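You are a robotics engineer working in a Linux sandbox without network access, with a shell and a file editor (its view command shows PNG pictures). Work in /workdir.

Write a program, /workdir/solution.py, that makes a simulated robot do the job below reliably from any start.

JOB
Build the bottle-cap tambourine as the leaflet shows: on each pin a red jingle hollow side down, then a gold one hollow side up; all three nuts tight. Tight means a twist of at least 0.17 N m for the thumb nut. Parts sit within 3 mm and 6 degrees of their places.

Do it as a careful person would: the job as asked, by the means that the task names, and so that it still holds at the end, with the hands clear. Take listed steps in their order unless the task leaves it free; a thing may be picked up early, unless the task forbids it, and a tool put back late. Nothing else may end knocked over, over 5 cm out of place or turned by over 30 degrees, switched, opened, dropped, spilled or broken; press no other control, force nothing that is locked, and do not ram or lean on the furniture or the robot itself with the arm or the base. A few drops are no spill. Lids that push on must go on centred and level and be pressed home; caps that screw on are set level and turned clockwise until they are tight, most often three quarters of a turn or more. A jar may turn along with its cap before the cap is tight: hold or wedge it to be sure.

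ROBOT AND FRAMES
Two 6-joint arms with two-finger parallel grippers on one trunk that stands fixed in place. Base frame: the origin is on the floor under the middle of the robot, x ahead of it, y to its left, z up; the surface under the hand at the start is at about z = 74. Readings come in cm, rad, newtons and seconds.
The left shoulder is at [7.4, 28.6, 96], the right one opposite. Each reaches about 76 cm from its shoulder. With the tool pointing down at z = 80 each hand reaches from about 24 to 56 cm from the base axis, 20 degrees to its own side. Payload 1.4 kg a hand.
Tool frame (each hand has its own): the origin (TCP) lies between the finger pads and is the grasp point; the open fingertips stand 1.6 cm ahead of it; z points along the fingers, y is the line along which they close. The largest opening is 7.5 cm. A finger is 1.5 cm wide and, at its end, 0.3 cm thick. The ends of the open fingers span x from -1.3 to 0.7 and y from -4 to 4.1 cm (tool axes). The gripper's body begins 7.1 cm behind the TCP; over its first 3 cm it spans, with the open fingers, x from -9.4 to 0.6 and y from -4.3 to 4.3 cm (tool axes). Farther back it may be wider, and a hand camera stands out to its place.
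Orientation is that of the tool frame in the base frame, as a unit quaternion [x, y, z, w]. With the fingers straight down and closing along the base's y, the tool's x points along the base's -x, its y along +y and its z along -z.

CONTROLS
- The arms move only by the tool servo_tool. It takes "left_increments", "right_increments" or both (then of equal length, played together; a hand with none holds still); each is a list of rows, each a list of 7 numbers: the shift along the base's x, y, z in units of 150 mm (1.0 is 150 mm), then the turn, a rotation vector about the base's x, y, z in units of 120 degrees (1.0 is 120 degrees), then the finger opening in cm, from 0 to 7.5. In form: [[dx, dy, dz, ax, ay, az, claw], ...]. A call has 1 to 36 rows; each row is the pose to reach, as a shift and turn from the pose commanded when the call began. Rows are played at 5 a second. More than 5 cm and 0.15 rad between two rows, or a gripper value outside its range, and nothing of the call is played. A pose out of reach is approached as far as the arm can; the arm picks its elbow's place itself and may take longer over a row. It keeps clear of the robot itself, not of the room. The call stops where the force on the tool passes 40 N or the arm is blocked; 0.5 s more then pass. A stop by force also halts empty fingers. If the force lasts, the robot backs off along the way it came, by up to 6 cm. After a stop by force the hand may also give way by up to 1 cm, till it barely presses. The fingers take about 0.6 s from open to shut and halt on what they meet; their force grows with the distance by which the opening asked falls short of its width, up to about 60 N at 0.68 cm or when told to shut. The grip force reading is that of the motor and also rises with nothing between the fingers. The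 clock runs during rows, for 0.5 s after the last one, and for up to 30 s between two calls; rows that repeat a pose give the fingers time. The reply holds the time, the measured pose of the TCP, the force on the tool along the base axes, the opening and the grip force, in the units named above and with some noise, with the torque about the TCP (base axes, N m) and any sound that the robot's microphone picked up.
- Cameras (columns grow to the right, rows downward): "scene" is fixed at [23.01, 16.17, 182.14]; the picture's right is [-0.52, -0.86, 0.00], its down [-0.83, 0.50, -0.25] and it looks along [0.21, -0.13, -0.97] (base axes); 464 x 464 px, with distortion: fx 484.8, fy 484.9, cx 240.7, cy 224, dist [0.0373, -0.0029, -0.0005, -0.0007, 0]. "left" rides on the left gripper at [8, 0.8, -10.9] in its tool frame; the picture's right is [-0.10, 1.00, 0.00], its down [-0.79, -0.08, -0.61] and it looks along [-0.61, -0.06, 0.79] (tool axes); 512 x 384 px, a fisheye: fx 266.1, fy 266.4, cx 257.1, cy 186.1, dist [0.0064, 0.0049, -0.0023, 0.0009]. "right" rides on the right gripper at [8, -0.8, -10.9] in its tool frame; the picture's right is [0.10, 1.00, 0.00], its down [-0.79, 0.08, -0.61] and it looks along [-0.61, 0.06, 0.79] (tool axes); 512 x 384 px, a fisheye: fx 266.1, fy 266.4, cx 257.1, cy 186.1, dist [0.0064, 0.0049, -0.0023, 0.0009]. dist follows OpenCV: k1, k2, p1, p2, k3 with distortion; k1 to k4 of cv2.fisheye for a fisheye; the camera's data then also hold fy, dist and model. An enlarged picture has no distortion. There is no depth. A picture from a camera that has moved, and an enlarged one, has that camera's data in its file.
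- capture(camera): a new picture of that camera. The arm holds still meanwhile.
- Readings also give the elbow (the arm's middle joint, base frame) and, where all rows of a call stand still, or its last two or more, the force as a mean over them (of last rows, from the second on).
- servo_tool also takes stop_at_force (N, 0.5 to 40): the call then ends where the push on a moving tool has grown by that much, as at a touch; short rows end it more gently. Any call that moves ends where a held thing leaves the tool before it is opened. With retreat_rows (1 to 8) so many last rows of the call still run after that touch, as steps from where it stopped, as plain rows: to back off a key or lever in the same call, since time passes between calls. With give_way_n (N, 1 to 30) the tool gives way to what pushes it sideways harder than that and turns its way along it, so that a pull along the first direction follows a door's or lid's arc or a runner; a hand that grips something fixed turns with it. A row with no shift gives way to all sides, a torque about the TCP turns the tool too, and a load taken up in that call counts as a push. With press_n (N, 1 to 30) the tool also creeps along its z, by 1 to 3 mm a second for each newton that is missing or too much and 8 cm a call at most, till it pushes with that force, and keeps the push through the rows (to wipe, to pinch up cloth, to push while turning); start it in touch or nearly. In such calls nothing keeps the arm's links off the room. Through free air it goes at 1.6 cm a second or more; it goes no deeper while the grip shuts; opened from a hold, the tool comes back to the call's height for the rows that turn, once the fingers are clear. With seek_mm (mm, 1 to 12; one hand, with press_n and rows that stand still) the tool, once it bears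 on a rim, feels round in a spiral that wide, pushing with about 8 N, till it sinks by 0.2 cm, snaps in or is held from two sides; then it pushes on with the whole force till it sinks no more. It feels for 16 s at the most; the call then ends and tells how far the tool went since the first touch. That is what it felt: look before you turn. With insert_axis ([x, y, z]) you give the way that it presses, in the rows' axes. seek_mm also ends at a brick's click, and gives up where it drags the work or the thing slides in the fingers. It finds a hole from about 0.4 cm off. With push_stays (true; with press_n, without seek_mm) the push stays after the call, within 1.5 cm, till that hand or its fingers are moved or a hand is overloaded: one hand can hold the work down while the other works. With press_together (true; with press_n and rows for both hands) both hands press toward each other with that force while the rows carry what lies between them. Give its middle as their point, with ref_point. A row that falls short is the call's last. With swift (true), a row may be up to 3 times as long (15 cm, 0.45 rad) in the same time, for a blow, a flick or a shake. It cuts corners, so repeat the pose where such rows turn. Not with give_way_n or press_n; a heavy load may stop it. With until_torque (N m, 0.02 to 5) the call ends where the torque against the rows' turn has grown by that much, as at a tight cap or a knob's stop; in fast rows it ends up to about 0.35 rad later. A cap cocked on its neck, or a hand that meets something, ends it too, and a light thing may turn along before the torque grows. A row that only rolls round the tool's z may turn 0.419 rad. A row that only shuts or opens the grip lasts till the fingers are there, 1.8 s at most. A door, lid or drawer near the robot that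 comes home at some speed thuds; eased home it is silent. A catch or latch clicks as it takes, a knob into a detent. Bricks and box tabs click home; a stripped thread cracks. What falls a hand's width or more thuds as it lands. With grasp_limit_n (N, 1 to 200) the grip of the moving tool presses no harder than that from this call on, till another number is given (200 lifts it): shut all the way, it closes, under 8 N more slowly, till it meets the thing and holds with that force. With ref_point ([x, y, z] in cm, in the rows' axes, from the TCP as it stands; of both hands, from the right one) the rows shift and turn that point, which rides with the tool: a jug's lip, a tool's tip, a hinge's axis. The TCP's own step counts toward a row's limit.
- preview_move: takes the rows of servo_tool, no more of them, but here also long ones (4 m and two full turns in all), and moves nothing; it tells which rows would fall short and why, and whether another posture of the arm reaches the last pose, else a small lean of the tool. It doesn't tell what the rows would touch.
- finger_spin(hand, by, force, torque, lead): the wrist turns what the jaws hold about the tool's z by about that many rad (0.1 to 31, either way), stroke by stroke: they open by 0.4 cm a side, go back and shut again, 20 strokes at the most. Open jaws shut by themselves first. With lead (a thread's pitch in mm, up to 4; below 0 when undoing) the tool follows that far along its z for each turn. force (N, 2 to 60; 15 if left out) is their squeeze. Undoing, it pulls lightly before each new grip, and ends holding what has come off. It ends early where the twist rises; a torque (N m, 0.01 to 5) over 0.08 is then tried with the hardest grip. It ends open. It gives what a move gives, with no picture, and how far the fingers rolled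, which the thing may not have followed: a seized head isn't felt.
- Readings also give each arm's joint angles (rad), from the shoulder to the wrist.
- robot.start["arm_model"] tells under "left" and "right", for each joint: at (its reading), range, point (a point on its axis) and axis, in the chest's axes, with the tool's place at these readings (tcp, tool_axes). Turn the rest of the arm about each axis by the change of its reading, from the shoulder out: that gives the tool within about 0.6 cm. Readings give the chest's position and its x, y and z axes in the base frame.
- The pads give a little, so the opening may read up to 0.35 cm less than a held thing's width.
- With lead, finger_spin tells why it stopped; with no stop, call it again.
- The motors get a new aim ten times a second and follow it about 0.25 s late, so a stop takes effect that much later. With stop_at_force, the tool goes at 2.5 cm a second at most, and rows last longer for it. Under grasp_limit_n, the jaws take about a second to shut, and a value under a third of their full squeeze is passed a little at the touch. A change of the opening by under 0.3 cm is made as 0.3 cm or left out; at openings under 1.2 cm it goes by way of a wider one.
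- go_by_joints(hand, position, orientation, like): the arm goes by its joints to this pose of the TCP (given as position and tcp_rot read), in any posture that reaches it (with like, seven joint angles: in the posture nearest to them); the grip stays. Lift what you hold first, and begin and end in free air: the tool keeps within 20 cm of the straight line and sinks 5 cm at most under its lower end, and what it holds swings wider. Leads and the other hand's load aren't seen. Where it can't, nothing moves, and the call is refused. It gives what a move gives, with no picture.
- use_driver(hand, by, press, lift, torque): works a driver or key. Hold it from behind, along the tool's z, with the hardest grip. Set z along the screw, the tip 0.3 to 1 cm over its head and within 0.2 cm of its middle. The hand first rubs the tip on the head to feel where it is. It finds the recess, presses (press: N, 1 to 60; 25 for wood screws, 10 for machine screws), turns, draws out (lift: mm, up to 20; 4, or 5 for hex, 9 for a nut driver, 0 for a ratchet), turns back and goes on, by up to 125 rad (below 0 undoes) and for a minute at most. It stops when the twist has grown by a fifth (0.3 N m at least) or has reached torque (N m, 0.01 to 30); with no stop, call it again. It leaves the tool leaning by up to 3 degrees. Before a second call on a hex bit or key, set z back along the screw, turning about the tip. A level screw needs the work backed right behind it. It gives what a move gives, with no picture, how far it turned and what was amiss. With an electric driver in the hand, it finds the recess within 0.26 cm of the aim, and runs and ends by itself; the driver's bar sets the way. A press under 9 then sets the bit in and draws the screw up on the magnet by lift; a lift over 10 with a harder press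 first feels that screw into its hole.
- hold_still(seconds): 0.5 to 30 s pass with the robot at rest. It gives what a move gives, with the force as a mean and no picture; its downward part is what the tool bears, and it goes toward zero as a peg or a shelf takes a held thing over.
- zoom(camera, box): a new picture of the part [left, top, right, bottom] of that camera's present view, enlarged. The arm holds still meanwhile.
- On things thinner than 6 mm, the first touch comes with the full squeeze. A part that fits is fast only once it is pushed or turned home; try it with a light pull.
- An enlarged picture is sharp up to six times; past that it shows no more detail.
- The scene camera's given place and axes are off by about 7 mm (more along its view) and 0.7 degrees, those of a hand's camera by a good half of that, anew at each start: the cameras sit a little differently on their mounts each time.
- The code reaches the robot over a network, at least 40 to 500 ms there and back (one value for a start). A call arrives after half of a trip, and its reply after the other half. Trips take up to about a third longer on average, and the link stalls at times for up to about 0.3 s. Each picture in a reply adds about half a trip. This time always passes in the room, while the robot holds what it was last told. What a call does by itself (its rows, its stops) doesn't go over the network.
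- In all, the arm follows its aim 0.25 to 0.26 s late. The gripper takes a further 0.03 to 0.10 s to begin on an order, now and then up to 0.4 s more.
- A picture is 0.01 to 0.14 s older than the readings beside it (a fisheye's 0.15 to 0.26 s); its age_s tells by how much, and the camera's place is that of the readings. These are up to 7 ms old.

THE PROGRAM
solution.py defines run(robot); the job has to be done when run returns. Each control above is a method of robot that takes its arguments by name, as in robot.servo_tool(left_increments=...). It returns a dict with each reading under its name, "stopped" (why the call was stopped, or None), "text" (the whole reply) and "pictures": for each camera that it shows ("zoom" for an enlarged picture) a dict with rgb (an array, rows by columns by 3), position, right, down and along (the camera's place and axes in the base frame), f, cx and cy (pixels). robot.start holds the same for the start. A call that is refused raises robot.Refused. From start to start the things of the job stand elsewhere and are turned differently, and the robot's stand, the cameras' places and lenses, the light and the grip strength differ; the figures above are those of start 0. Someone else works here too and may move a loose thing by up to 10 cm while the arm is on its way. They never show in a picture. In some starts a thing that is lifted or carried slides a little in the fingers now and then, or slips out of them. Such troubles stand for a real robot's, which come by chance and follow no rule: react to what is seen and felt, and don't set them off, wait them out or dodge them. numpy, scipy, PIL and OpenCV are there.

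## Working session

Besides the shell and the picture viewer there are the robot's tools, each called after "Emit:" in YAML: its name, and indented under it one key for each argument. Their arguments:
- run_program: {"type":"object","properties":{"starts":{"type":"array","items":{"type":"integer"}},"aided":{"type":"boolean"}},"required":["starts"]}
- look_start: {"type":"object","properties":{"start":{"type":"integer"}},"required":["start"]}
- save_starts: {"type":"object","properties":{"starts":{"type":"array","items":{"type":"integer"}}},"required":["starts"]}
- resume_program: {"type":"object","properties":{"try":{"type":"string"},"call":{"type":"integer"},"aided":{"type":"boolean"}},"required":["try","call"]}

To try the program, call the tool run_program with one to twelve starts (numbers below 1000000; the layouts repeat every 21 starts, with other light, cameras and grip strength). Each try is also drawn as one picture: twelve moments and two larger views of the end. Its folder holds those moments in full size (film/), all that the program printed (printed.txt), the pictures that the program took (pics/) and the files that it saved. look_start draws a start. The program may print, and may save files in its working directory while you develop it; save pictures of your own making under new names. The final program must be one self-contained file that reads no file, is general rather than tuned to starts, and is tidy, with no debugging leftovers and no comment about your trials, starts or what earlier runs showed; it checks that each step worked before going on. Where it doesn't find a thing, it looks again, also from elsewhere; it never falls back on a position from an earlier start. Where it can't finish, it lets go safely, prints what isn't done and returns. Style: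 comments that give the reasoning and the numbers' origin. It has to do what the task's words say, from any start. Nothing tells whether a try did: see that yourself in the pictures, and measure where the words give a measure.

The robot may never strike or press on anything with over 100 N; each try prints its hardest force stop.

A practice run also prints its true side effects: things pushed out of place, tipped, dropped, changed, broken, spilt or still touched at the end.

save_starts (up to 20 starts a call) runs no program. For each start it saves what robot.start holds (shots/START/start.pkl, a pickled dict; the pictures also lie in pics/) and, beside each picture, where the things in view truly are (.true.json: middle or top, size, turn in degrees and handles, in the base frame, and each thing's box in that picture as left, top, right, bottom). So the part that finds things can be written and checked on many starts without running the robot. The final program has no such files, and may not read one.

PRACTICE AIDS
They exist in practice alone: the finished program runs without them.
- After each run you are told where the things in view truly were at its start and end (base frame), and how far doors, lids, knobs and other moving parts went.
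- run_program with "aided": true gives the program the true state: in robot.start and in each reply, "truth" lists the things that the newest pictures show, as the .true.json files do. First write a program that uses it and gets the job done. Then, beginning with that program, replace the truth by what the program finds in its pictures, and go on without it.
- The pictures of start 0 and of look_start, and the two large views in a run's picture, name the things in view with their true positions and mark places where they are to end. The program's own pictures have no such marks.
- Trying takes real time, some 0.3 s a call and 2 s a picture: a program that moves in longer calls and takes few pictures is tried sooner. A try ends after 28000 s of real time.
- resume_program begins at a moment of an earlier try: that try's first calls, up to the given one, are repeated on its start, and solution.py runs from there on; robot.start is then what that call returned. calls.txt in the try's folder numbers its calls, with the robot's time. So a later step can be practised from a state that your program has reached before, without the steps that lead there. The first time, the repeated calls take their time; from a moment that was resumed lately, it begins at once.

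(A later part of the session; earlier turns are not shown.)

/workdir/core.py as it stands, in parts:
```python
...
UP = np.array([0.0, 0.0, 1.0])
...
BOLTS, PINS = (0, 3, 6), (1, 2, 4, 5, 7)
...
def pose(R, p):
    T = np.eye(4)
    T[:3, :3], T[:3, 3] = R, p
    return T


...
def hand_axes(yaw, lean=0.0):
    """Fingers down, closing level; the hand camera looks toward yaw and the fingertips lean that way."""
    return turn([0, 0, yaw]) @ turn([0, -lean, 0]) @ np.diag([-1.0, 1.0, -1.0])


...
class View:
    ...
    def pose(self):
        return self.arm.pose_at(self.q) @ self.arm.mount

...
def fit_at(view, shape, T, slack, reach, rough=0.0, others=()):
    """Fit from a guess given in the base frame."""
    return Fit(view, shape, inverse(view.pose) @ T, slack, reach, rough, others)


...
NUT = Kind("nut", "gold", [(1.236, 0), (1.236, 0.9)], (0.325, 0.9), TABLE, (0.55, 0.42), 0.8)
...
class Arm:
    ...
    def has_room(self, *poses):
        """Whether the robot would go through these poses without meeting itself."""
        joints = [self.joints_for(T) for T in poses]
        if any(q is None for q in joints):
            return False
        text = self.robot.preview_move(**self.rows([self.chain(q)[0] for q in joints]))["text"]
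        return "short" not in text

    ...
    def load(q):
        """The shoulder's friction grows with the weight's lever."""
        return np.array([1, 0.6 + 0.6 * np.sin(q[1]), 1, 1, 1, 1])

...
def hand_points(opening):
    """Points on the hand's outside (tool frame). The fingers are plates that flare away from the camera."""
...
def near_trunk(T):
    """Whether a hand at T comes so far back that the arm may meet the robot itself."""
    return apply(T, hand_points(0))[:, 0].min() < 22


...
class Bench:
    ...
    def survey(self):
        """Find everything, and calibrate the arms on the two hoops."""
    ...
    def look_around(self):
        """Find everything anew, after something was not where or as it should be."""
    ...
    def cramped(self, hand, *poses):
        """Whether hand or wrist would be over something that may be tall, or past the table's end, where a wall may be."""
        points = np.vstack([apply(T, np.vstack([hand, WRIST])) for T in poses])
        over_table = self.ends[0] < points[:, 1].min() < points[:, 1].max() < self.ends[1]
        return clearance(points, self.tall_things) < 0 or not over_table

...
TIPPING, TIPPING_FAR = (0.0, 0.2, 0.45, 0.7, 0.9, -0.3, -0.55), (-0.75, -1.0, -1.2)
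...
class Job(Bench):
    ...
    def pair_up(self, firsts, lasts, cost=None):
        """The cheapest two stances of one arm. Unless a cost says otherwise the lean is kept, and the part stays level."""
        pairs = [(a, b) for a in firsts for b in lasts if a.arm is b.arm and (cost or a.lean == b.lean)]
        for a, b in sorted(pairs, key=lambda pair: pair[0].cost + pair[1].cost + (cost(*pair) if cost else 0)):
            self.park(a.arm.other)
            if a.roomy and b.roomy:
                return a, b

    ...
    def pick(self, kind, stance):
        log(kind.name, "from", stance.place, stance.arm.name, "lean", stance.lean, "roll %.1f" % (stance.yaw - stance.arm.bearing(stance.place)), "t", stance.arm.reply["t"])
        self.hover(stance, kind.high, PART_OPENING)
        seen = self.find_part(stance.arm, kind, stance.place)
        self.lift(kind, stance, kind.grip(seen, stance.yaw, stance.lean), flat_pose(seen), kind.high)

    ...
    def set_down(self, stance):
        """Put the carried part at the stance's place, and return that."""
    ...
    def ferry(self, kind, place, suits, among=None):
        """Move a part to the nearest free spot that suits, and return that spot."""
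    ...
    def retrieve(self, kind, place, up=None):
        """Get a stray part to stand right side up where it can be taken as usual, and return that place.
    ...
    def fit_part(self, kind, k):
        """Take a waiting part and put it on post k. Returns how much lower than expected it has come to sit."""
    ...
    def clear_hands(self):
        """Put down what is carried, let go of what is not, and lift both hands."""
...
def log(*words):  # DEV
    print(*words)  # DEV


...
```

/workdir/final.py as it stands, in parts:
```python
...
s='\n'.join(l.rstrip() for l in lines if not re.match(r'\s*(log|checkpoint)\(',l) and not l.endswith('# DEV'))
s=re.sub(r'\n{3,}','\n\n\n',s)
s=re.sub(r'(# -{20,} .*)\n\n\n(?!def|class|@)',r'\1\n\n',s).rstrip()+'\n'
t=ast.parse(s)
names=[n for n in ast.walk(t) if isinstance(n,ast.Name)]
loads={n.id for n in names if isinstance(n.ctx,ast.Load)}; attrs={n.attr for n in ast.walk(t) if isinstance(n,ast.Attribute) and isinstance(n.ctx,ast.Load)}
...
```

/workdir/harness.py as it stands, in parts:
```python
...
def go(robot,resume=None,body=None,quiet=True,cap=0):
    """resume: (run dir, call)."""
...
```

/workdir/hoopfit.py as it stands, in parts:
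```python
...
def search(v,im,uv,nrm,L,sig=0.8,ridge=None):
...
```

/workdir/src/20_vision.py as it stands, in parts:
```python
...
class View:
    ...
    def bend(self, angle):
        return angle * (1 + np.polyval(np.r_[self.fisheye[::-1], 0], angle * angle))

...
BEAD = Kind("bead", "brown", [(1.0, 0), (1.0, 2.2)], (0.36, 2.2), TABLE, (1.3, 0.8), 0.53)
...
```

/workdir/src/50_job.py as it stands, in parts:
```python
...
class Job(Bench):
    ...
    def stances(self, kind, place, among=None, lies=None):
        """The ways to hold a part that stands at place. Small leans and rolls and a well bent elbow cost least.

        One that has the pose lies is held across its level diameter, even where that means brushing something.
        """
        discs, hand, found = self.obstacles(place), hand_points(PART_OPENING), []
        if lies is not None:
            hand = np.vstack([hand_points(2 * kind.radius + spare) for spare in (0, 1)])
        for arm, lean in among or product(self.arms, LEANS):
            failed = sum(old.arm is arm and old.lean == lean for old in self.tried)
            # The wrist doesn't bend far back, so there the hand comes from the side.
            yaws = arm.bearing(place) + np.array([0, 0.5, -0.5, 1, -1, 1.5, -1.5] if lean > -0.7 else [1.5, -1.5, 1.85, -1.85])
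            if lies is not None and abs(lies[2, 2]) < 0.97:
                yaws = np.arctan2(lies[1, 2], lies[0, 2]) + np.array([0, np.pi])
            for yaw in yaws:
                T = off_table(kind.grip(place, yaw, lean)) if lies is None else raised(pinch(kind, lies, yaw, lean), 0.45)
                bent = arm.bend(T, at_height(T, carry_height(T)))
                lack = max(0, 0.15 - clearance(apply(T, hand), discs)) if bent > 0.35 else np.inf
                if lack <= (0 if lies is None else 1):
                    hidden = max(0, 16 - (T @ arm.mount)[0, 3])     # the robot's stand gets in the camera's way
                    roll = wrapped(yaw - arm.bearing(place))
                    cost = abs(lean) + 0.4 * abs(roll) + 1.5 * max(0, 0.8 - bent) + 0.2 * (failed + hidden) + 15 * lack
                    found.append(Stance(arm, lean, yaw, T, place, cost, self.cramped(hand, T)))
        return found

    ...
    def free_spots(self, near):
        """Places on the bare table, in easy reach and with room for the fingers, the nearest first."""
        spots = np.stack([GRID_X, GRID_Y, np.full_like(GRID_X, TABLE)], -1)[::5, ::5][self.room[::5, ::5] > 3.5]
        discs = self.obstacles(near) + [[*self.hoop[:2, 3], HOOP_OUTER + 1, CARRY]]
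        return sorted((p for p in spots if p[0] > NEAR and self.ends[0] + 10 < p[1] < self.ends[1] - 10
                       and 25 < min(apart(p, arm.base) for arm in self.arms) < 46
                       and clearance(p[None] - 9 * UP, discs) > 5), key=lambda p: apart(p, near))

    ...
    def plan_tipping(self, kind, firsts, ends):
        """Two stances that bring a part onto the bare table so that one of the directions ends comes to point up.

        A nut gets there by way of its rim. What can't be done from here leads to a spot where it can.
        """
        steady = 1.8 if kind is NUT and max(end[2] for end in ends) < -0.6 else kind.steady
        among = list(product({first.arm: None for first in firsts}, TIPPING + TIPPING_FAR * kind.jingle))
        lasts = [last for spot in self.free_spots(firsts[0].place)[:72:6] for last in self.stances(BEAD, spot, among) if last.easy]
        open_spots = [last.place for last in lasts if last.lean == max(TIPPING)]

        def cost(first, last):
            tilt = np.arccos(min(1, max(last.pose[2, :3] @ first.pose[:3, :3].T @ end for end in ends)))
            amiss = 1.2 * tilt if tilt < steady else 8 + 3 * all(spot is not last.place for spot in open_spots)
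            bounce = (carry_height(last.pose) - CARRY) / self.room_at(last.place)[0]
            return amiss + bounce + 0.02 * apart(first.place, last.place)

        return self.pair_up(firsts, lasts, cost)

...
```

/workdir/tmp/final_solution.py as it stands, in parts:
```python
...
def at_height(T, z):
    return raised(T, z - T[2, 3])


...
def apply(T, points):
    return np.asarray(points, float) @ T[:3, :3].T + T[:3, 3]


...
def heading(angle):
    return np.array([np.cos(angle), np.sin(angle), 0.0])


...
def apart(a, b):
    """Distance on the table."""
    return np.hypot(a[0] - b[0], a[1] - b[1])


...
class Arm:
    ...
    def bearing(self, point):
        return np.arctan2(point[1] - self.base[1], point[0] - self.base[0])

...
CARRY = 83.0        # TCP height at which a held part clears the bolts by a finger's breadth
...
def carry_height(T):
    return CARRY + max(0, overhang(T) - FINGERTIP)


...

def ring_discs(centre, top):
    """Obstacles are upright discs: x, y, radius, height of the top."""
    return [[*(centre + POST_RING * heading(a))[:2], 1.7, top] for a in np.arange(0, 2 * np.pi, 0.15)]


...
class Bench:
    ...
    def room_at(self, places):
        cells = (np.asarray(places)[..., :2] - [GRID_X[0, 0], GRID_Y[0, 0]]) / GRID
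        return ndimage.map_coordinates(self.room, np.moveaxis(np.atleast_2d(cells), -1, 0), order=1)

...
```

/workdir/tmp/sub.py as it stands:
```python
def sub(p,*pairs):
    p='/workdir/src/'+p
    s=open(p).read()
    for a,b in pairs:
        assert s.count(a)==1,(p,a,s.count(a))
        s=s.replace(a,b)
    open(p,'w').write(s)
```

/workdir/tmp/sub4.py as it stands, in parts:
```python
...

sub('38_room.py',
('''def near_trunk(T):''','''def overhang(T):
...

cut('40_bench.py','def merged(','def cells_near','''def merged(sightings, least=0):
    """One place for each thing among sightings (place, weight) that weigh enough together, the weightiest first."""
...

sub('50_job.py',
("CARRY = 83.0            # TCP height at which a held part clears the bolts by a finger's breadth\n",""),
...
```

View /workdir/runs/035_start202/film.png

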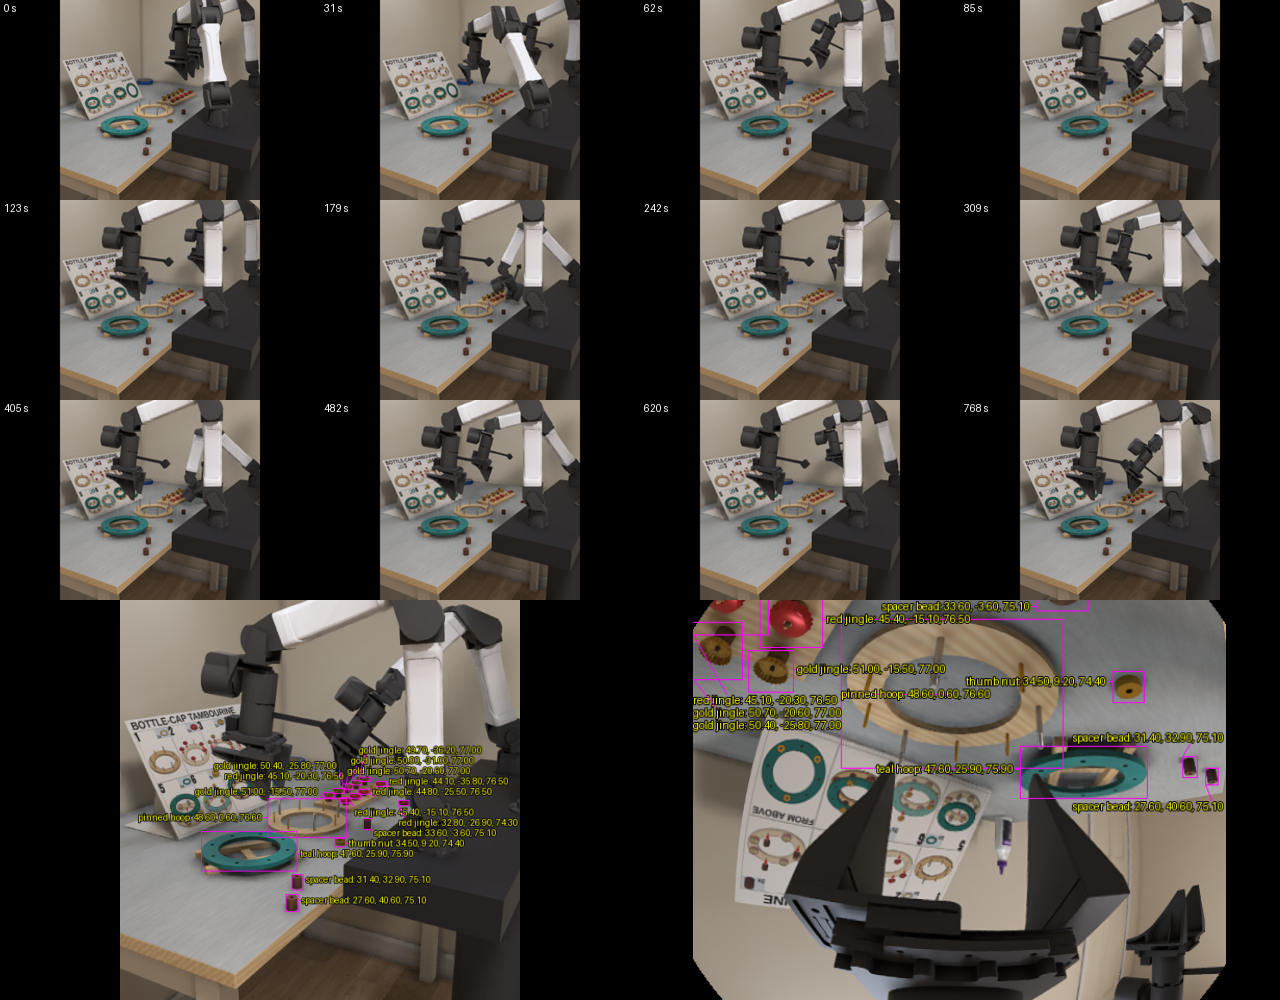

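```bash
cd /workdir && cat > tmp/t.py <<'EOF'
import re,glob,numpy as np
out=[]
for f in sorted(glob.glob('/workdir/runs/0[23]*/log.txt')):
    for l in open(f):
        m=re.search(r'from \[\s*([-\d.]+)\s+([-\d.]+)\s+([-\d.]+)\s*\] (left|right) lean ([-\d.]+) roll ([-\d.]+)',l)
        if m:
            x,y,z=map(float,m.group(1,2,3)); b=np.array([7.4,28.6*(1 if m.group(4)=='left' else -1)])
            lean,roll=float(m.group(5)),float(m.group(6))
            yaw=np.arctan2(y-b[1],x-b[0])+roll
            w=np.array([x,y])-26*np.sin(lean)*np.array([np.cos(yaw),np.sin(yaw)])
            out.append((np.linalg.norm(w-b),f.split('/')[3],x,y,lean,roll))
out.sort()
print(len(out))
for o in out[:22]: print('%.1f'%o[0],o[1:])
EOF
./py tmp/t.py; sed -n 60,119p src/10_base.py; cat runs/035_start202/solution.py; cat drops.py
```

```text
901
7.1 ('029_start105', 30.78, -14.23, 0.9, 0.0)
8.2 ('030_start129', 32.5, -15.0, 0.9, 0.0)
9.0 ('030_start122', 33.94, -16.13, 0.9, 0.0)
9.4 ('030_start120', 35.0, -17.5, 0.9, 0.0)
9.4 ('030_start124', 35.0, -17.5, 0.9, 0.0)
9.4 ('030_start130', 35.0, -17.5, 0.9, 0.0)
9.8 ('029_start113', 37.53, -26.48, 0.9, 0.0)
10.0 ('029_start111', 30.97, -9.5, 0.9, 0.0)
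11.7 ('030_start117', 37.5, -17.5, 0.9, 0.0)
11.8 ('030_start124', 38.95, -22.49, 0.9, 0.0)
11.9 ('030_start118', 33.69, 9.85, 0.9, 0.0)
12.1 ('029_start106', 31.89, -33.77, 0.9, -0.5)
12.4 ('030_start121', 39.37, -35.98, 0.9, 0.0)
12.5 ('027_start59', 32.43, 30.61, 0.8, 0.5)
12.8 ('030_start121', 40.0, -22.5, 0.9, 0.0)
13.3 ('026_start40', 29.11, 19.79, 0.4, 0.0)
13.3 ('026_start40', 29.13, 19.76, 0.4, 0.0)
13.4 ('026_start40', 29.17, 19.78, 0.4, 0.0)
13.4 ('027_start56', 37.5, -27.5, 0.7, 0.0)
13.5 ('030_start117', 37.32, -12.73, 0.9, 0.0)
13.9 ('030_start122', 30.0, -12.5, 0.9, 0.5)
15.2 ('029_start108', 32.45, -25.2, 0.4, 0.0)
    return pose(T[:3, :3], T[:3, 3] + by)


def raised(T, by):
    return shifted(T, by * UP)


def at_height(T, z):
    return raised(T, z - T[2, 3])


def inverse(T):
    return pose(T[:3, :3].T, -T[:3, :3].T @ T[:3, 3])


def apply(T, points):
    return np.asarray(points, float) @ T[:3, :3].T + T[:3, 3]


def squared_up(R):
    u, _, vt = np.linalg.svd(R)
    return u @ vt


def gap(A, B):
    """Shift and turn that lead from pose B to pose A."""
    return np.r_[A[:3, 3] - B[:3, 3], turn_of(A[:3, :3] @ B[:3, :3].T)]


def between(A, B, share):
    d = gap(B, A) * share
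    return pose(turn(d[3:]) @ A[:3, :3], A[:3, 3] + d[:3])


def yaw_of(T):
    return np.arctan2(T[1, 0], T[0, 0])


def heading(angle):
    return np.array([np.cos(angle), np.sin(angle), 0.0])


def wrapped(angle, period=2 * np.pi):
    return (angle + period / 2) % period - period / 2


def apart(a, b):
    """Distance on the table."""
    return np.hypot(a[0] - b[0], a[1] - b[1])


def hand_axes(yaw, lean=0.0):
    """Fingers down, closing level; the hand camera looks toward yaw and the fingertips lean that way."""
    return turn([0, 0, yaw]) @ turn([0, -lean, 0]) @ np.diag([-1.0, 1.0, -1.0])


def camera_pose(picture):
    axes = np.array([picture["right"], picture["down"], picture["along"]], float).T
    return pose(squared_up(axes), picture["position"])

import sys; sys.path.insert(0,'/workdir')
import harness, core, drops, numpy as np, traceback
from core import *
def body(job):
    job.survey()
    UPS=Kind("red jingle","red",GOLD.profile,GOLD.hole,76.7,GOLD.pads,GOLD.steady)
    job.loose[UPS]=[]; job.fitted[UPS]=[]
    p=min(job.loose[RED],key=lambda p:apart(p,job.right.base))
    p=job.ferry(RED,p,lambda s:job.room_at(s)[0]>6 or s[0]>36)
    kind=RED
    for i in range(12):
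        job.loose[kind]=[q for q in job.loose[kind] if q is not p]
        kind=UPS if kind is RED else RED
        job.loose[kind].append(p); job.tried=[]; job.ruled_out=[]
        core.log('TEST','to hollow-up' if kind is UPS else 'to hollow-down')
        try: p=job.retrieve(kind,p)
        except Trouble as t:
            core.log('TROUBLE',t); print('Trouble',str(t)[:70]); job.clear_hands()
            job.loose[UPS]=[]; job.look_around(); kind=RED; p=job.loose[RED][-1]
def run(robot):
    harness.go(robot,body=body,cap=18)
"""Development only: let go of parts on purpose in mid-carry."""
import numpy as np, core
from core import *
def drop(job,kind,rng,k=None,share=None):
    k=rng.choice([k for k in POSTS[kind] if k not in job.fitted[kind]]) if k is None else k
    lasts=[b for b in job.stances(kind,apply(job.hoop,post_at(k)+RELEASE[kind]*UP)) if b.lean<=0.5 and b.arm.bend(raised(b.pose,5))>0.62]
    cands=[p for p in job.loose[kind]]
    for i in rng.permutation(len(cands)):
        place=cands[i]; plan=job.pair_up(job.stances(kind,place),lasts)
        if plan: break
    else: return None
    arm=plan[0].arm
    job.pick(kind,plan[0])
    path=arm.path_through(arm.way_to(raised(plan[1].pose,4),CARRY),3.5)
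    cut=int(len(path)*(rng.uniform(0.15,0.8) if share is None else share))
    rows=arm.rows
    def opened(poses):
        r=rows(poses)
        for i,row in enumerate(next(iter(r.values()))):
            if i>=cut: row[6]=4.2
        return r
    arm.rows=opened
    try: arm.follow(path[:cut+5])
    finally: del arm.rows
    arm.opening=4.2; job.carried=None
    core.log('DROPPED',kind.name,'row',cut,'of',len(path),arm.pose_at(path[cut])[:3,3])
    arm.rise(CARRY+2)
    return place
```

```bash
cd /workdir/tmp && cat > e.py <<'EOF'
from sub import sub
sub('38_room.py',
('''def ring_discs(centre, top):''','''def folded(arm, T):
    """Whether the wrist is so near the shoulder (each about 7 cm in radius) that the hand may touch the robot."""
    return apart(apply(T, [0, 0, -26]), arm.base) < 16


def ring_discs(centre, top):'''))
sub('50_job.py',
('''            yaws = arm.bearing(place) + np.array([0, 0.5, -0.5, 1, -1, 1.5, -1.5] if lean > -0.7 else [1.5, -1.5, 1.85, -1.85])
''','''            rolls = [0, 0.5, -0.5, 1, -1, 1.5, -1.5] if lean > -0.7 else [1.5, -1.5, 1.85, -1.85]
            yaws = arm.bearing(place) + np.array(rolls)
'''),
('''                bent = arm.bend(T, at_height(T, carry_height(T)))
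''','''                bent = 0 if folded(arm, T) else arm.bend(T, at_height(T, carry_height(T)))
'''),
('''        lasts = [last for spot in self.free_spots(firsts[0].place)[:72:6] for last in self.stances(BEAD, spot, among) if last.easy]
''','''        spots = self.free_spots(firsts[0].place)[:112:7]
        lasts = [last for spot in spots for last in self.stances(BEAD, spot, among) if last.easy]
'''),
('''            bounce = (carry_height(last.pose) - CARRY) / self.room_at(last.place)[0]
            return amiss + bounce + 0.02 * apart(first.place, last.place)
''','''            fall = carry_height(last.pose) - CARRY      # it rolls on about as far as it falls, back under the hand
            room = self.room_at([last.place, last.place + fall * heading(last.yaw)]).min()
            return amiss + fall / max(room, 1) + 0.02 * apart(first.place, last.place)
'''))
EOF
python3 e.py && cd .. && ./build.sh && python3 final.py && awk 'length>125' tmp/final_solution.py; grep -n "class Kind" -A75 src/20_vision.py | head -130
```

```text
undefined set()
unused set()
unused attrs set()
2042 lines; longest 138 over 125: 2
            return (T @ arm.mount)[0, 3] > 14 and not self.cramped(hand_points(7.5), T) and (not near_trunk(T) or arm.has_room(T))
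        fit = max((fit_at(views[0], kind.tumbled_edges, pose(R, middle - R @ kind.middle), [1, 1, 1, 0.4, 0.4, 1e-3], 0.8, 0.1, views[1:])
345:class Kind:
346-    """A small part: the circles (radius, height) of its outline and of its hole, and the height at which it waits.
347-
348-    pads is the height at which it is taken, and how far the fingertips reach below that.
349-    steady is a tilt from which it falls upright: 0.2 to 0.4 rad less than that at which it balances on its rim.
350-    mouth is the height at which a post enters its hole.
351-    """
352-
353-    def __init__(self, name, colour, profile, hole, rest, pads, steady, mouth=0.0):
354-        self.name, self.colour, self.profile, self.hole = name, colour, profile, hole
355-        self.rest, self.pads, self.steady, self.mouth = rest, pads, steady, mouth
356-        self.radius, self.high = np.max(profile, axis=0)
357-        self.middle = self.high / 2 * UP
358-        self.rims = np.vstack([circle(r, z, 12)[0] for r, z in profile])
359-        self.jingle = rest > TABLE
360-        self.rough = 0.17 if self.jingle else 0.07      # teeth and corners stand out of the outline
361-
362-    def edges(self, eye):
363-        edges = turned_edges(eye, self.profile, self.colour) + hole_edges(*self.hole, self.colour if self.jingle else None)
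364-        return edges if self.jingle else edges + rod_edges(eye, [np.zeros(3)], self.radius, 0.15, self.high, self.colour)
365-
366-    def pinched_edges(self, eye):
367-        """Without the flanks: they sink into the pads, which would make the part seem smaller, and so farther."""
368-        aside = np.cross(UP, eye) / np.linalg.norm(eye[:2])
369-        points, along, out, layer = turned_edges(eye, self.profile, self.colour)[0]
370-        shown = np.abs(out @ aside) < 0.8
371-        return [(points[shown], along[shown], out[shown], layer), self.edges(eye)[1]]
372-
373-    def tumbled_edges(self, eye):
374-        """From any side. A jingle's hole, 0.6 cm off the plane of its teeth, tells which side is hollow."""
375-        if self.jingle:
376-            hole = hole_edges(*self.hole, "any", count=18) if abs(eye[2]) > 0.45 * np.linalg.norm(eye) else []
377-            return turned_edges(eye, self.profile, self.colour, count=36) + hole
378-        # A cylinder's rim is part of the outline where just one of the two faces that meet there is in view.
379-        edges = rod_edges(eye, [np.zeros(3)], self.radius, 0.15, self.high, self.colour)
380-        for z, end in ((0, -UP), (self.high, UP)):
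381-            rim, along, out = circle(self.radius, z, 48)
382-            facing = (eye - z * UP) @ end / np.linalg.norm(eye)
383-            shown = (((eye - rim) * out).sum(1) > 0) != (facing > 0)
384-            edges.append((rim[shown], along[shown], out[shown] + end, self.colour))
385-            if facing > 0.5:
386-                edges += hole_edges(self.hole[0], z, count=12)
387-        return edges
388-
389-    def grip(self, place, yaw, lean):
390-        """The hand's pose with its pads on a part that stands at place."""
391-        R = hand_axes(yaw, lean)
392-        corner = 0.5 * max(0, np.sin(lean)) * (place[2] < HOOP_TOP)     # on the table, only the lower corner gets down
393-        below = min(self.pads[1], place[2] + self.pads[0] + 0.15 - TABLE)
394-        return pose(R, place + self.pads[0] * UP - R @ [corner, 0, FINGERTIP - below])
395-
396-    def astray(self, place):
397-        """A part that is known to stand on its peg or on the table is listed at just that height."""
398-        return place[2] not in (TABLE, self.rest)
399-
400-
401-RED = Kind("red jingle", "red", [(1.57, 0), (1.41, 0.46), (1.275, 0.61)], (0.305, 0.59), 76.2, (0.1, 0.7), 1.12, 0.56)
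402-GOLD = Kind("gold jingle", "gold", [(1.275, 0), (1.41, 0.15), (1.57, 0.61)], (0.305, 0.03), 76.7, (0.5, 0.65), 1.55)
403-BEAD = Kind("bead", "brown", [(1.0, 0), (1.0, 2.2)], (0.36, 2.2), TABLE, (1.3, 0.8), 0.53)
404-NUT = Kind("nut", "gold", [(1.236, 0), (1.236, 0.9)], (0.325, 0.9), TABLE, (0.55, 0.42), 0.8)
405-
406-
407-def spot_parts(view, kind, z):
408-    """Patches of a kind's colour and size, if it lay at height z: (place, share of colourless ground around it)."""
409-    mask = (ndimage.gaussian_filter(view.layer(kind.colour), 0.6) > 0.5).astype(np.uint8)
410-    labels, _ = ndimage.label(ndimage.binary_fill_holes(mask) if view.fisheye is None else mask)
411-    eye, found = view.pose[:3, 3], []
412-    for label, box in enumerate(ndimage.find_objects(labels), 1):
413-        if min(box[0].start, box[1].start) < 2 or box[0].stop > mask.shape[0] - 2 or box[1].stop > mask.shape[1] - 2:
414-            continue
415-        uv = np.argwhere(labels[box] == label)[:, ::-1] + [box[1].start, box[0].start]
416-        if len(uv) < 12:
417-            continue
418-        place = np.r_[view.on_level(uv.mean(0), z + kind.high / 2)[:2], z]
419-        outline = view.project(place + turned_edges(eye - place, kind.profile, kind.colour, count=24)[0][0])
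420-        model = cv2.convexHull(outline.astype(np.float32))
```

```bash
cd /workdir/tmp && cat > e.py <<'EOF'
from sub import sub
sub('40_bench.py',
('''            return (T @ arm.mount)[0, 3] > 14 and not self.cramped(hand_points(7.5), T) and (not near_trunk(T) or arm.has_room(T))
''','''            return ((T @ arm.mount)[0, 3] > 14 and not folded(arm, T) and not self.cramped(hand_points(7.5), T)
                    and (not near_trunk(T) or arm.has_room(T)))
'''),
('''        fit = max((fit_at(views[0], kind.tumbled_edges, pose(R, middle - R @ kind.middle), [1, 1, 1, 0.4, 0.4, 1e-3], 0.8, 0.1, views[1:])
                   for R in guesses), key=lambda fit: fit.match)
''','''        fit = max((fit_at(views[0], kind.tumbled_edges, pose(R, middle - R @ kind.middle), [1, 1, 1, 0.4, 0.4, 1e-3],
                          0.8, 0.1, views[1:]) for R in guesses), key=lambda fit: fit.match)
'''))
EOF
python3 e.py && cd .. && ./build.sh && python3 final.py && cat > tmp/t.py <<'EOF'
import sys; sys.path.insert(0,'/workdir')
import harness, core, numpy as np, glob
from core import *
# how many examine views remain with the 'folded' test, over places on the table
import pickle
ck=sorted(glob.glob('/workdir/runs/030_start120/ck_*.pkl'))[0]
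job=harness.load(ck,None)
print(ck, job.hoop is not None)
arm=job.right
def count(place,usefold):
    n=0
    sides = [(roll, lean, 28) for roll in (0.9, 0.7, 0.5, 0.3, 1.3) for lean in (0.35, 0.5, 0.62)]
    for choices in ([(0, lean, 31) for lean in (0.05, 0.15, 0.25, 0.35, 0.45, 0.55, -0.15, -0.3)], sides,[(0, 0.65, 27), (0, 0.7, 34)], [(-roll, *rest) for roll, *rest in sides]):
        for roll, lean, distance in choices:
            R = hand_axes(arm.bearing(place) - arm.side * roll, lean)
            sight = R @ [-np.sin(0.33), 0, np.cos(0.33)]
            T = pose(R, place - distance * sight - R @ arm.mount[:3, 3])
            if arm.bend(T) > 0.65 and (T @ arm.mount)[0, 3] > 14 and not (usefold and folded(arm,T)):
                n+=1;break
    return n
for x in (24,27,30,33,36,40,45):
    print(x,[(count(np.array([x,y,74.5]),0),count(np.array([x,y,74.5]),1)) for y in (0,-10,-20,-28,-38,-48)])
EOF
./py tmp/t.py
```

```text
undefined set()
unused set()
unused attrs set()
2043 lines; longest 125 over 125: 0
/workdir/runs/030_start120/ck_101.pkl True
24 [(2, 2), (2, 2), (2, 2), (3, 3), (2, 2), (2, 2)]
27 [(3, 2), (2, 2), (3, 3), (3, 3), (3, 3), (2, 2)]
30 [(4, 3), (3, 3), (3, 3), (3, 3), (3, 3), (3, 3)]
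33 [(4, 4), (4, 3), (3, 3), (3, 3), (3, 3), (4, 3)]
36 [(4, 4), (4, 3), (4, 3), (3, 3), (4, 3), (4, 3)]
40 [(4, 4), (4, 3), (4, 3), (4, 3), (4, 3), (4, 3)]
45 [(4, 4), (4, 4), (4, 3), (4, 3), (4, 3), (4, 4)]
```

```bash
cd /workdir/tmp && cat > e.py <<'EOF'
from sub import sub
sub('40_bench.py',
('''            return ((T @ arm.mount)[0, 3] > 14 and not folded(arm, T) and not self.cramped(hand_points(7.5), T)
''','''            return ((T @ arm.mount)[0, 3] > 14 and not self.cramped(hand_points(7.5), T)
'''))
EOF
python3 e.py && cd .. && ./build.sh && python3 final.py && cat > solution.py <<'EOF'
import sys; sys.path.insert(0,'/workdir')
import harness, core, drops, numpy as np, traceback
from core import *
def guarded(job,what,f):
    core.log('TEST',what)
    try: return f()
    except Trouble as t:
        core.log('TROUBLE',t); print('Trouble',what,str(t)[:70]); job.clear_hands()
def lay(job,kind):
    for p in sorted(job.loose[kind],key=lambda p:-min(apart(p,a.base) for a in job.arms)):
        firsts=job.stances(kind,p,list(product(job.arms,[0.9,0.7])))
        lasts=[b for s in job.free_spots(p)[:60:6] for b in job.stances(kind,s,list(product(job.arms,[-0.55]))) if b.easy]
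        plan=job.pair_up(firsts,lasts,lambda a,b:-5*a.lean)
        if plan: break
    else: core.log('no plan'); return
    job.pick(kind,plan[0]); q=job.set_down(plan[1])
    job.loose[kind]=[x for x in job.loose[kind] if x is not q]
    core.log('LAID',kind.name,q)
def body(job):
    job.survey()
    def flip():
        p=min(job.loose[NUT],key=lambda p:apart(p,job.hoop[:3,3]))
        leaning=list(product(job.arms,[max(TIPPING)]))
        spot=job.ferry(NUT,p,lambda spot:any(s.easy and s.roomy for s in job.stances(NUT,spot,leaning)))
        core.log('FLIPPED at',job.retrieve(NUT,spot,-UP))
    guarded(job,'nut flip',flip)
    guarded(job,'lay bead',lambda:lay(job,BEAD))
    job.tried=[]; job.ruled_out=[]
    job.bring_hoop_near=lambda:None
    for i in range(3):
        job.look_around()
        if guarded(job,'fit bead',lambda:job.fit_part(BEAD,BOLTS[0]) or 1): break
def run(robot):
    harness.go(robot,body=body,cap=22)
EOF
```

```text
undefined set()
unused set()
unused attrs set()
2043 lines; longest 125 over 125: 0
```

Emit:
run_program:
  starts: [207,208,209,210]

```text
start 207: the program ran to its end; ended at 388 s after 161 calls; force stops 0; side effects: none; picture: runs/036_start207/film.png
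truly, at the start (base frame, cm): pinned hoop middle [55.1, 1.0, 76.6], turned 93.0 degrees; teal hoop middle [62.7, 24.5, 75.9], turned -88.0 degrees; red jingle middle [49.1, -26.3, 76.5], turned -94.0 degrees; gold jingle middle [54.7, -26.8, 77.0], turned -94.0 degrees; red jingle middle [48.7, -31.5, 76.5], turned -71.0 degrees; gold jingle middle [54.3, -32.0, 77.0], turned -71.0 degrees; red jingle middle [48.3, -36.7, 76.5], turned -48.0 degrees; gold jingle middle [53.9, -37.1, 77.0], turned -48.0 degrees; red jingle middle [47.9, -41.9, 76.5], turned -25.0 degrees; gold jingle middle [53.5, -42.3, 77.0], turned -25.0 degrees; red jingle middle [47.5, -47.1, 76.5], turned -2.0 degrees; gold jingle middle [53.1, -47.5, 77.0], turned -2.0 degrees; spacer bead middle [47.7, 27.4, 75.1], turned 119.0 degrees; spacer bead middle [58.3, 42.3, 75.1], turned 68.0 degrees; spacer bead middle [38.6, -13.7, 75.1], turned -43.0 degrees; thumb nut middle [68.4, -13.5, 74.4], turned 124.0 degrees
truly, at the end (base frame, cm): pinned hoop middle [55.0, 1.0, 76.6], turned 93.0 degrees; teal hoop middle [62.7, 24.5, 75.9], turned -88.0 degrees; red jingle middle [49.1, -26.3, 76.5], turned -94.0 degrees; gold jingle middle [54.7, -26.8, 77.0], turned -94.0 degrees; red jingle middle [48.7, -31.5, 76.5], turned -71.0 degrees; gold jingle middle [54.3, -32.0, 77.0], turned -71.0 degrees; red jingle middle [48.3, -36.7, 76.5], turned -48.0 degrees; gold jingle middle [53.9, -37.1, 77.0], turned -48.0 degrees; red jingle middle [47.9, -41.9, 76.5], turned -25.0 degrees; gold jingle middle [53.5, -42.3, 77.0], turned -25.0 degrees; red jingle middle [47.5, -47.1, 76.5], turned -2.0 degrees; gold jingle middle [53.1, -47.5, 77.0], turned -2.0 degrees; spacer bead middle [47.7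, 27.4, 75.1], turned 119.0 degrees; spacer bead middle [42.6, 34.0, 74.9], turned 154.0 degrees; spacer bead middle [60.6, 7.1, 76.0], turned -3.0 degrees; thumb nut middle [68.4, -13.5, 74.4], turned 124.0 degrees

start 208: the program ran to its end; ended at 577 s after 245 calls; force stops 0; side effects: none; picture: runs/036_start208/film.png
truly, at the start (base frame, cm): pinned hoop middle [51.5, 3.1, 76.6], turned -66.0 degrees; teal hoop middle [50.8, 37.3, 75.9], turned -74.0 degrees; red jingle middle [47.8, -17.5, 76.5], turned -87.0 degrees; gold jingle middle [53.4, -17.2, 77.0], turned -87.0 degrees; red jingle middle [48.1, -22.7, 76.5], turned -64.0 degrees; gold jingle middle [53.7, -22.4, 77.0], turned -64.0 degrees; red jingle middle [48.4, -27.9, 76.5], turned -41.0 degrees; gold jingle middle [54.0, -27.6, 77.0], turned -41.0 degrees; red jingle middle [48.7, -33.1, 76.5], turned -18.0 degrees; gold jingle middle [54.2, -32.8, 77.0], turned -18.0 degrees; red jingle middle [48.9, -38.2, 76.5], turned 5.0 degrees; gold jingle middle [54.5, -37.9, 77.0], turned 5.0 degrees; spacer bead middle [44.3, 21.5, 75.1], turned 157.0 degrees; spacer bead middle [34.9, 42.8, 75.1], turned 137.0 degrees; spacer bead middle [29.0, 20.0, 75.1], turned -7.0 degrees; thumb nut middle [68.3, -30.4, 74.4], turned 30.0 degrees
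truly, at the end (base frame, cm): pinned hoop middle [51.5, 3.1, 76.6], turned -66.0 degrees; teal hoop middle [50.8, 37.3, 75.9], turned -74.0 degrees; red jingle middle [47.8, -17.5, 76.5], turned -87.0 degrees; gold jingle middle [53.4, -17.2, 77.0], turned -87.0 degrees; red jingle middle [48.1, -22.7, 76.5], turned -64.0 degrees; gold jingle middle [53.7, -22.4, 77.0], turned -64.0 degrees; red jingle middle [48.4, -27.9, 76.5], turned -41.0 degrees; gold jingle middle [54.0, -27.6, 77.0], turned -41.0 degrees; red jingle middle [48.7, -33.1, 76.5], turned -18.0 degrees; gold jingle middle [54.2, -32.8, 77.0], turned -18.0 degrees; red jingle middle [48.9, -38.2, 76.5], turned 5.0 degrees; gold jingle middle [54.5, -37.9, 77.0], turned 5.0 degrees; spacer bead middle [34.5, 28.3, 74.9], turned 57.0 degrees; spacer bead middle [34.9, 42.8, 75.1], turned 137.0 degrees; spacer bead middle [48.5, -4.7, 76.0], turned -36.0 degrees; thumb nut middle [68.3, -30.4, 74.4], turned 30.0 degrees
Trouble nut flip no hand can set up the nut at [ 30. -18.]

start 209: the program ran to its end; ended at 633 s after 253 calls; force stops 0; side effects: none; picture: runs/036_start209/film.png
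truly, at the start (base frame, cm): pinned hoop middle [47.0, 5.5, 76.6], turned -85.0 degrees; teal hoop middle [47.1, 33.9, 75.9], turned -103.0 degrees; red jingle middle [52.3, -11.4, 76.5], turned -86.0 degrees; gold jingle middle [57.9, -10.9, 77.0], turned -86.0 degrees; red jingle middle [52.7, -16.5, 76.5], turned -63.0 degrees; gold jingle middle [58.3, -16.1, 77.0], turned -63.0 degrees; red jingle middle [53.1, -21.7, 76.5], turned -40.0 degrees; gold jingle middle [58.7, -21.3, 77.0], turned -40.0 degrees; red jingle middle [53.5, -26.9, 76.5], turned -17.0 degrees; gold jingle middle [59.1, -26.5, 77.0], turned -17.0 degrees; red jingle middle [53.9, -32.1, 76.5], turned 6.0 degrees; gold jingle middle [59.5, -31.7, 77.0], turned 6.0 degrees; spacer bead middle [33.5, 10.5, 75.1], turned 175.0 degrees; spacer bead middle [31.2, 53.8, 75.1], turned -74.0 degrees; spacer bead middle [29.2, 43.9, 75.1], turned 24.0 degrees; thumb nut middle [30.4, -30.8, 74.4], turned 147.0 degrees
truly, at the end (base frame, cm): pinned hoop middle [47.0, 5.5, 76.6], turned -85.0 degrees; teal hoop middle [47.1, 33.9, 75.9], turned -103.0 degrees; red jingle middle [52.3, -11.4, 76.5], turned -86.0 degrees; gold jingle middle [57.9, -10.9, 77.0], turned -86.0 degrees; red jingle middle [52.7, -16.5, 76.5], turned -63.0 degrees; gold jingle middle [58.3, -16.1, 77.0], turned -63.0 degrees; red jingle middle [53.1, -21.7, 76.5], turned -40.0 degrees; gold jingle middle [58.7, -21.3, 77.0], turned -40.0 degrees; red jingle middle [53.5, -26.9, 76.5], turned -17.0 degrees; gold jingle middle [59.1, -26.5, 77.0], turned -17.0 degrees; red jingle middle [53.9, -32.1, 76.5], turned 6.0 degrees; gold jingle middle [59.5, -31.7, 77.0], turned 6.0 degrees; spacer bead middle [41.6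, -0.9, 76.0], turned 170.0 degrees; spacer bead middle [29.8, 54.5, 74.9], turned -99.0 degrees; spacer bead middle [29.2, 43.9, 75.1], turned 24.0 degrees; thumb nut middle [30.4, -30.8, 74.4], turned 147.0 degrees
Trouble nut flip no hand can set up the nut at [30. 18.]

start 210: the program ran to its end; ended at 449 s after 185 calls; force stops 0; side effects: none; picture: runs/036_start210/film.png
truly, at the start (base frame, cm): pinned hoop middle [52.3, 3.3, 76.6], turned -12.0 degrees; teal hoop middle [54.9, 36.7, 75.9], turned -49.0 degrees; red jingle middle [45.5, -17.6, 76.5], turned -87.0 degrees; gold jingle middle [51.1, -17.3, 77.0], turned -87.0 degrees; red jingle middle [45.8, -22.8, 76.5], turned -64.0 degrees; gold jingle middle [51.4, -22.5, 77.0], turned -64.0 degrees; red jingle middle [46.1, -27.9, 76.5], turned -41.0 degrees; gold jingle middle [51.6, -27.7, 77.0], turned -41.0 degrees; red jingle middle [46.3, -33.1, 76.5], turned -18.0 degrees; gold jingle middle [51.9, -32.9, 77.0], turned -18.0 degrees; red jingle middle [46.6, -38.3, 76.5], turned 5.0 degrees; gold jingle middle [52.2, -38.1, 77.0], turned 5.0 degrees; spacer bead middle [38.1, 19.0, 75.1], turned 92.0 degrees; spacer bead middle [33.8, 28.8, 75.1], turned -78.0 degrees; spacer bead middle [29.4, 42.8, 75.1], turned 142.0 degrees; thumb nut middle [59.9, -28.4, 74.4], turned -130.0 degrees
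truly, at the end (base frame, cm): pinned hoop middle [52.3, 3.3, 76.6], turned -12.0 degrees; teal hoop middle [54.9, 36.7, 75.9], turned -49.0 degrees; red jingle middle [45.5, -17.6, 76.5], turned -87.0 degrees; gold jingle middle [51.1, -17.3, 77.0], turned -87.0 degrees; red jingle middle [45.8, -22.8, 76.5], turned -64.0 degrees; gold jingle middle [51.4, -22.5, 77.0], turned -64.0 degrees; red jingle middle [46.1, -27.9, 76.5], turned -41.0 degrees; gold jingle middle [51.6, -27.7, 77.0], turned -41.0 degrees; red jingle middle [46.3, -33.1, 76.5], turned -18.0 degrees; gold jingle middle [51.9, -32.9, 77.0], turned -18.0 degrees; red jingle middle [46.6, -38.3, 76.5], turned 5.0 degrees; gold jingle middle [52.2, -38.1, 77.0], turned 5.0 degrees; spacer bead middle [56.9, -3.6, 76.0], turned 53.0 degrees; spacer bead middle [33.8, 28.8, 75.1], turned -78.0 degrees; spacer bead middle [29.4, 42.8, 75.1], turned 142.0 degrees; thumb nut middle [59.9, -28.4, 74.4], turned -130.0 degrees
Trouble lay bead no bead stands at [38. 18.]
```

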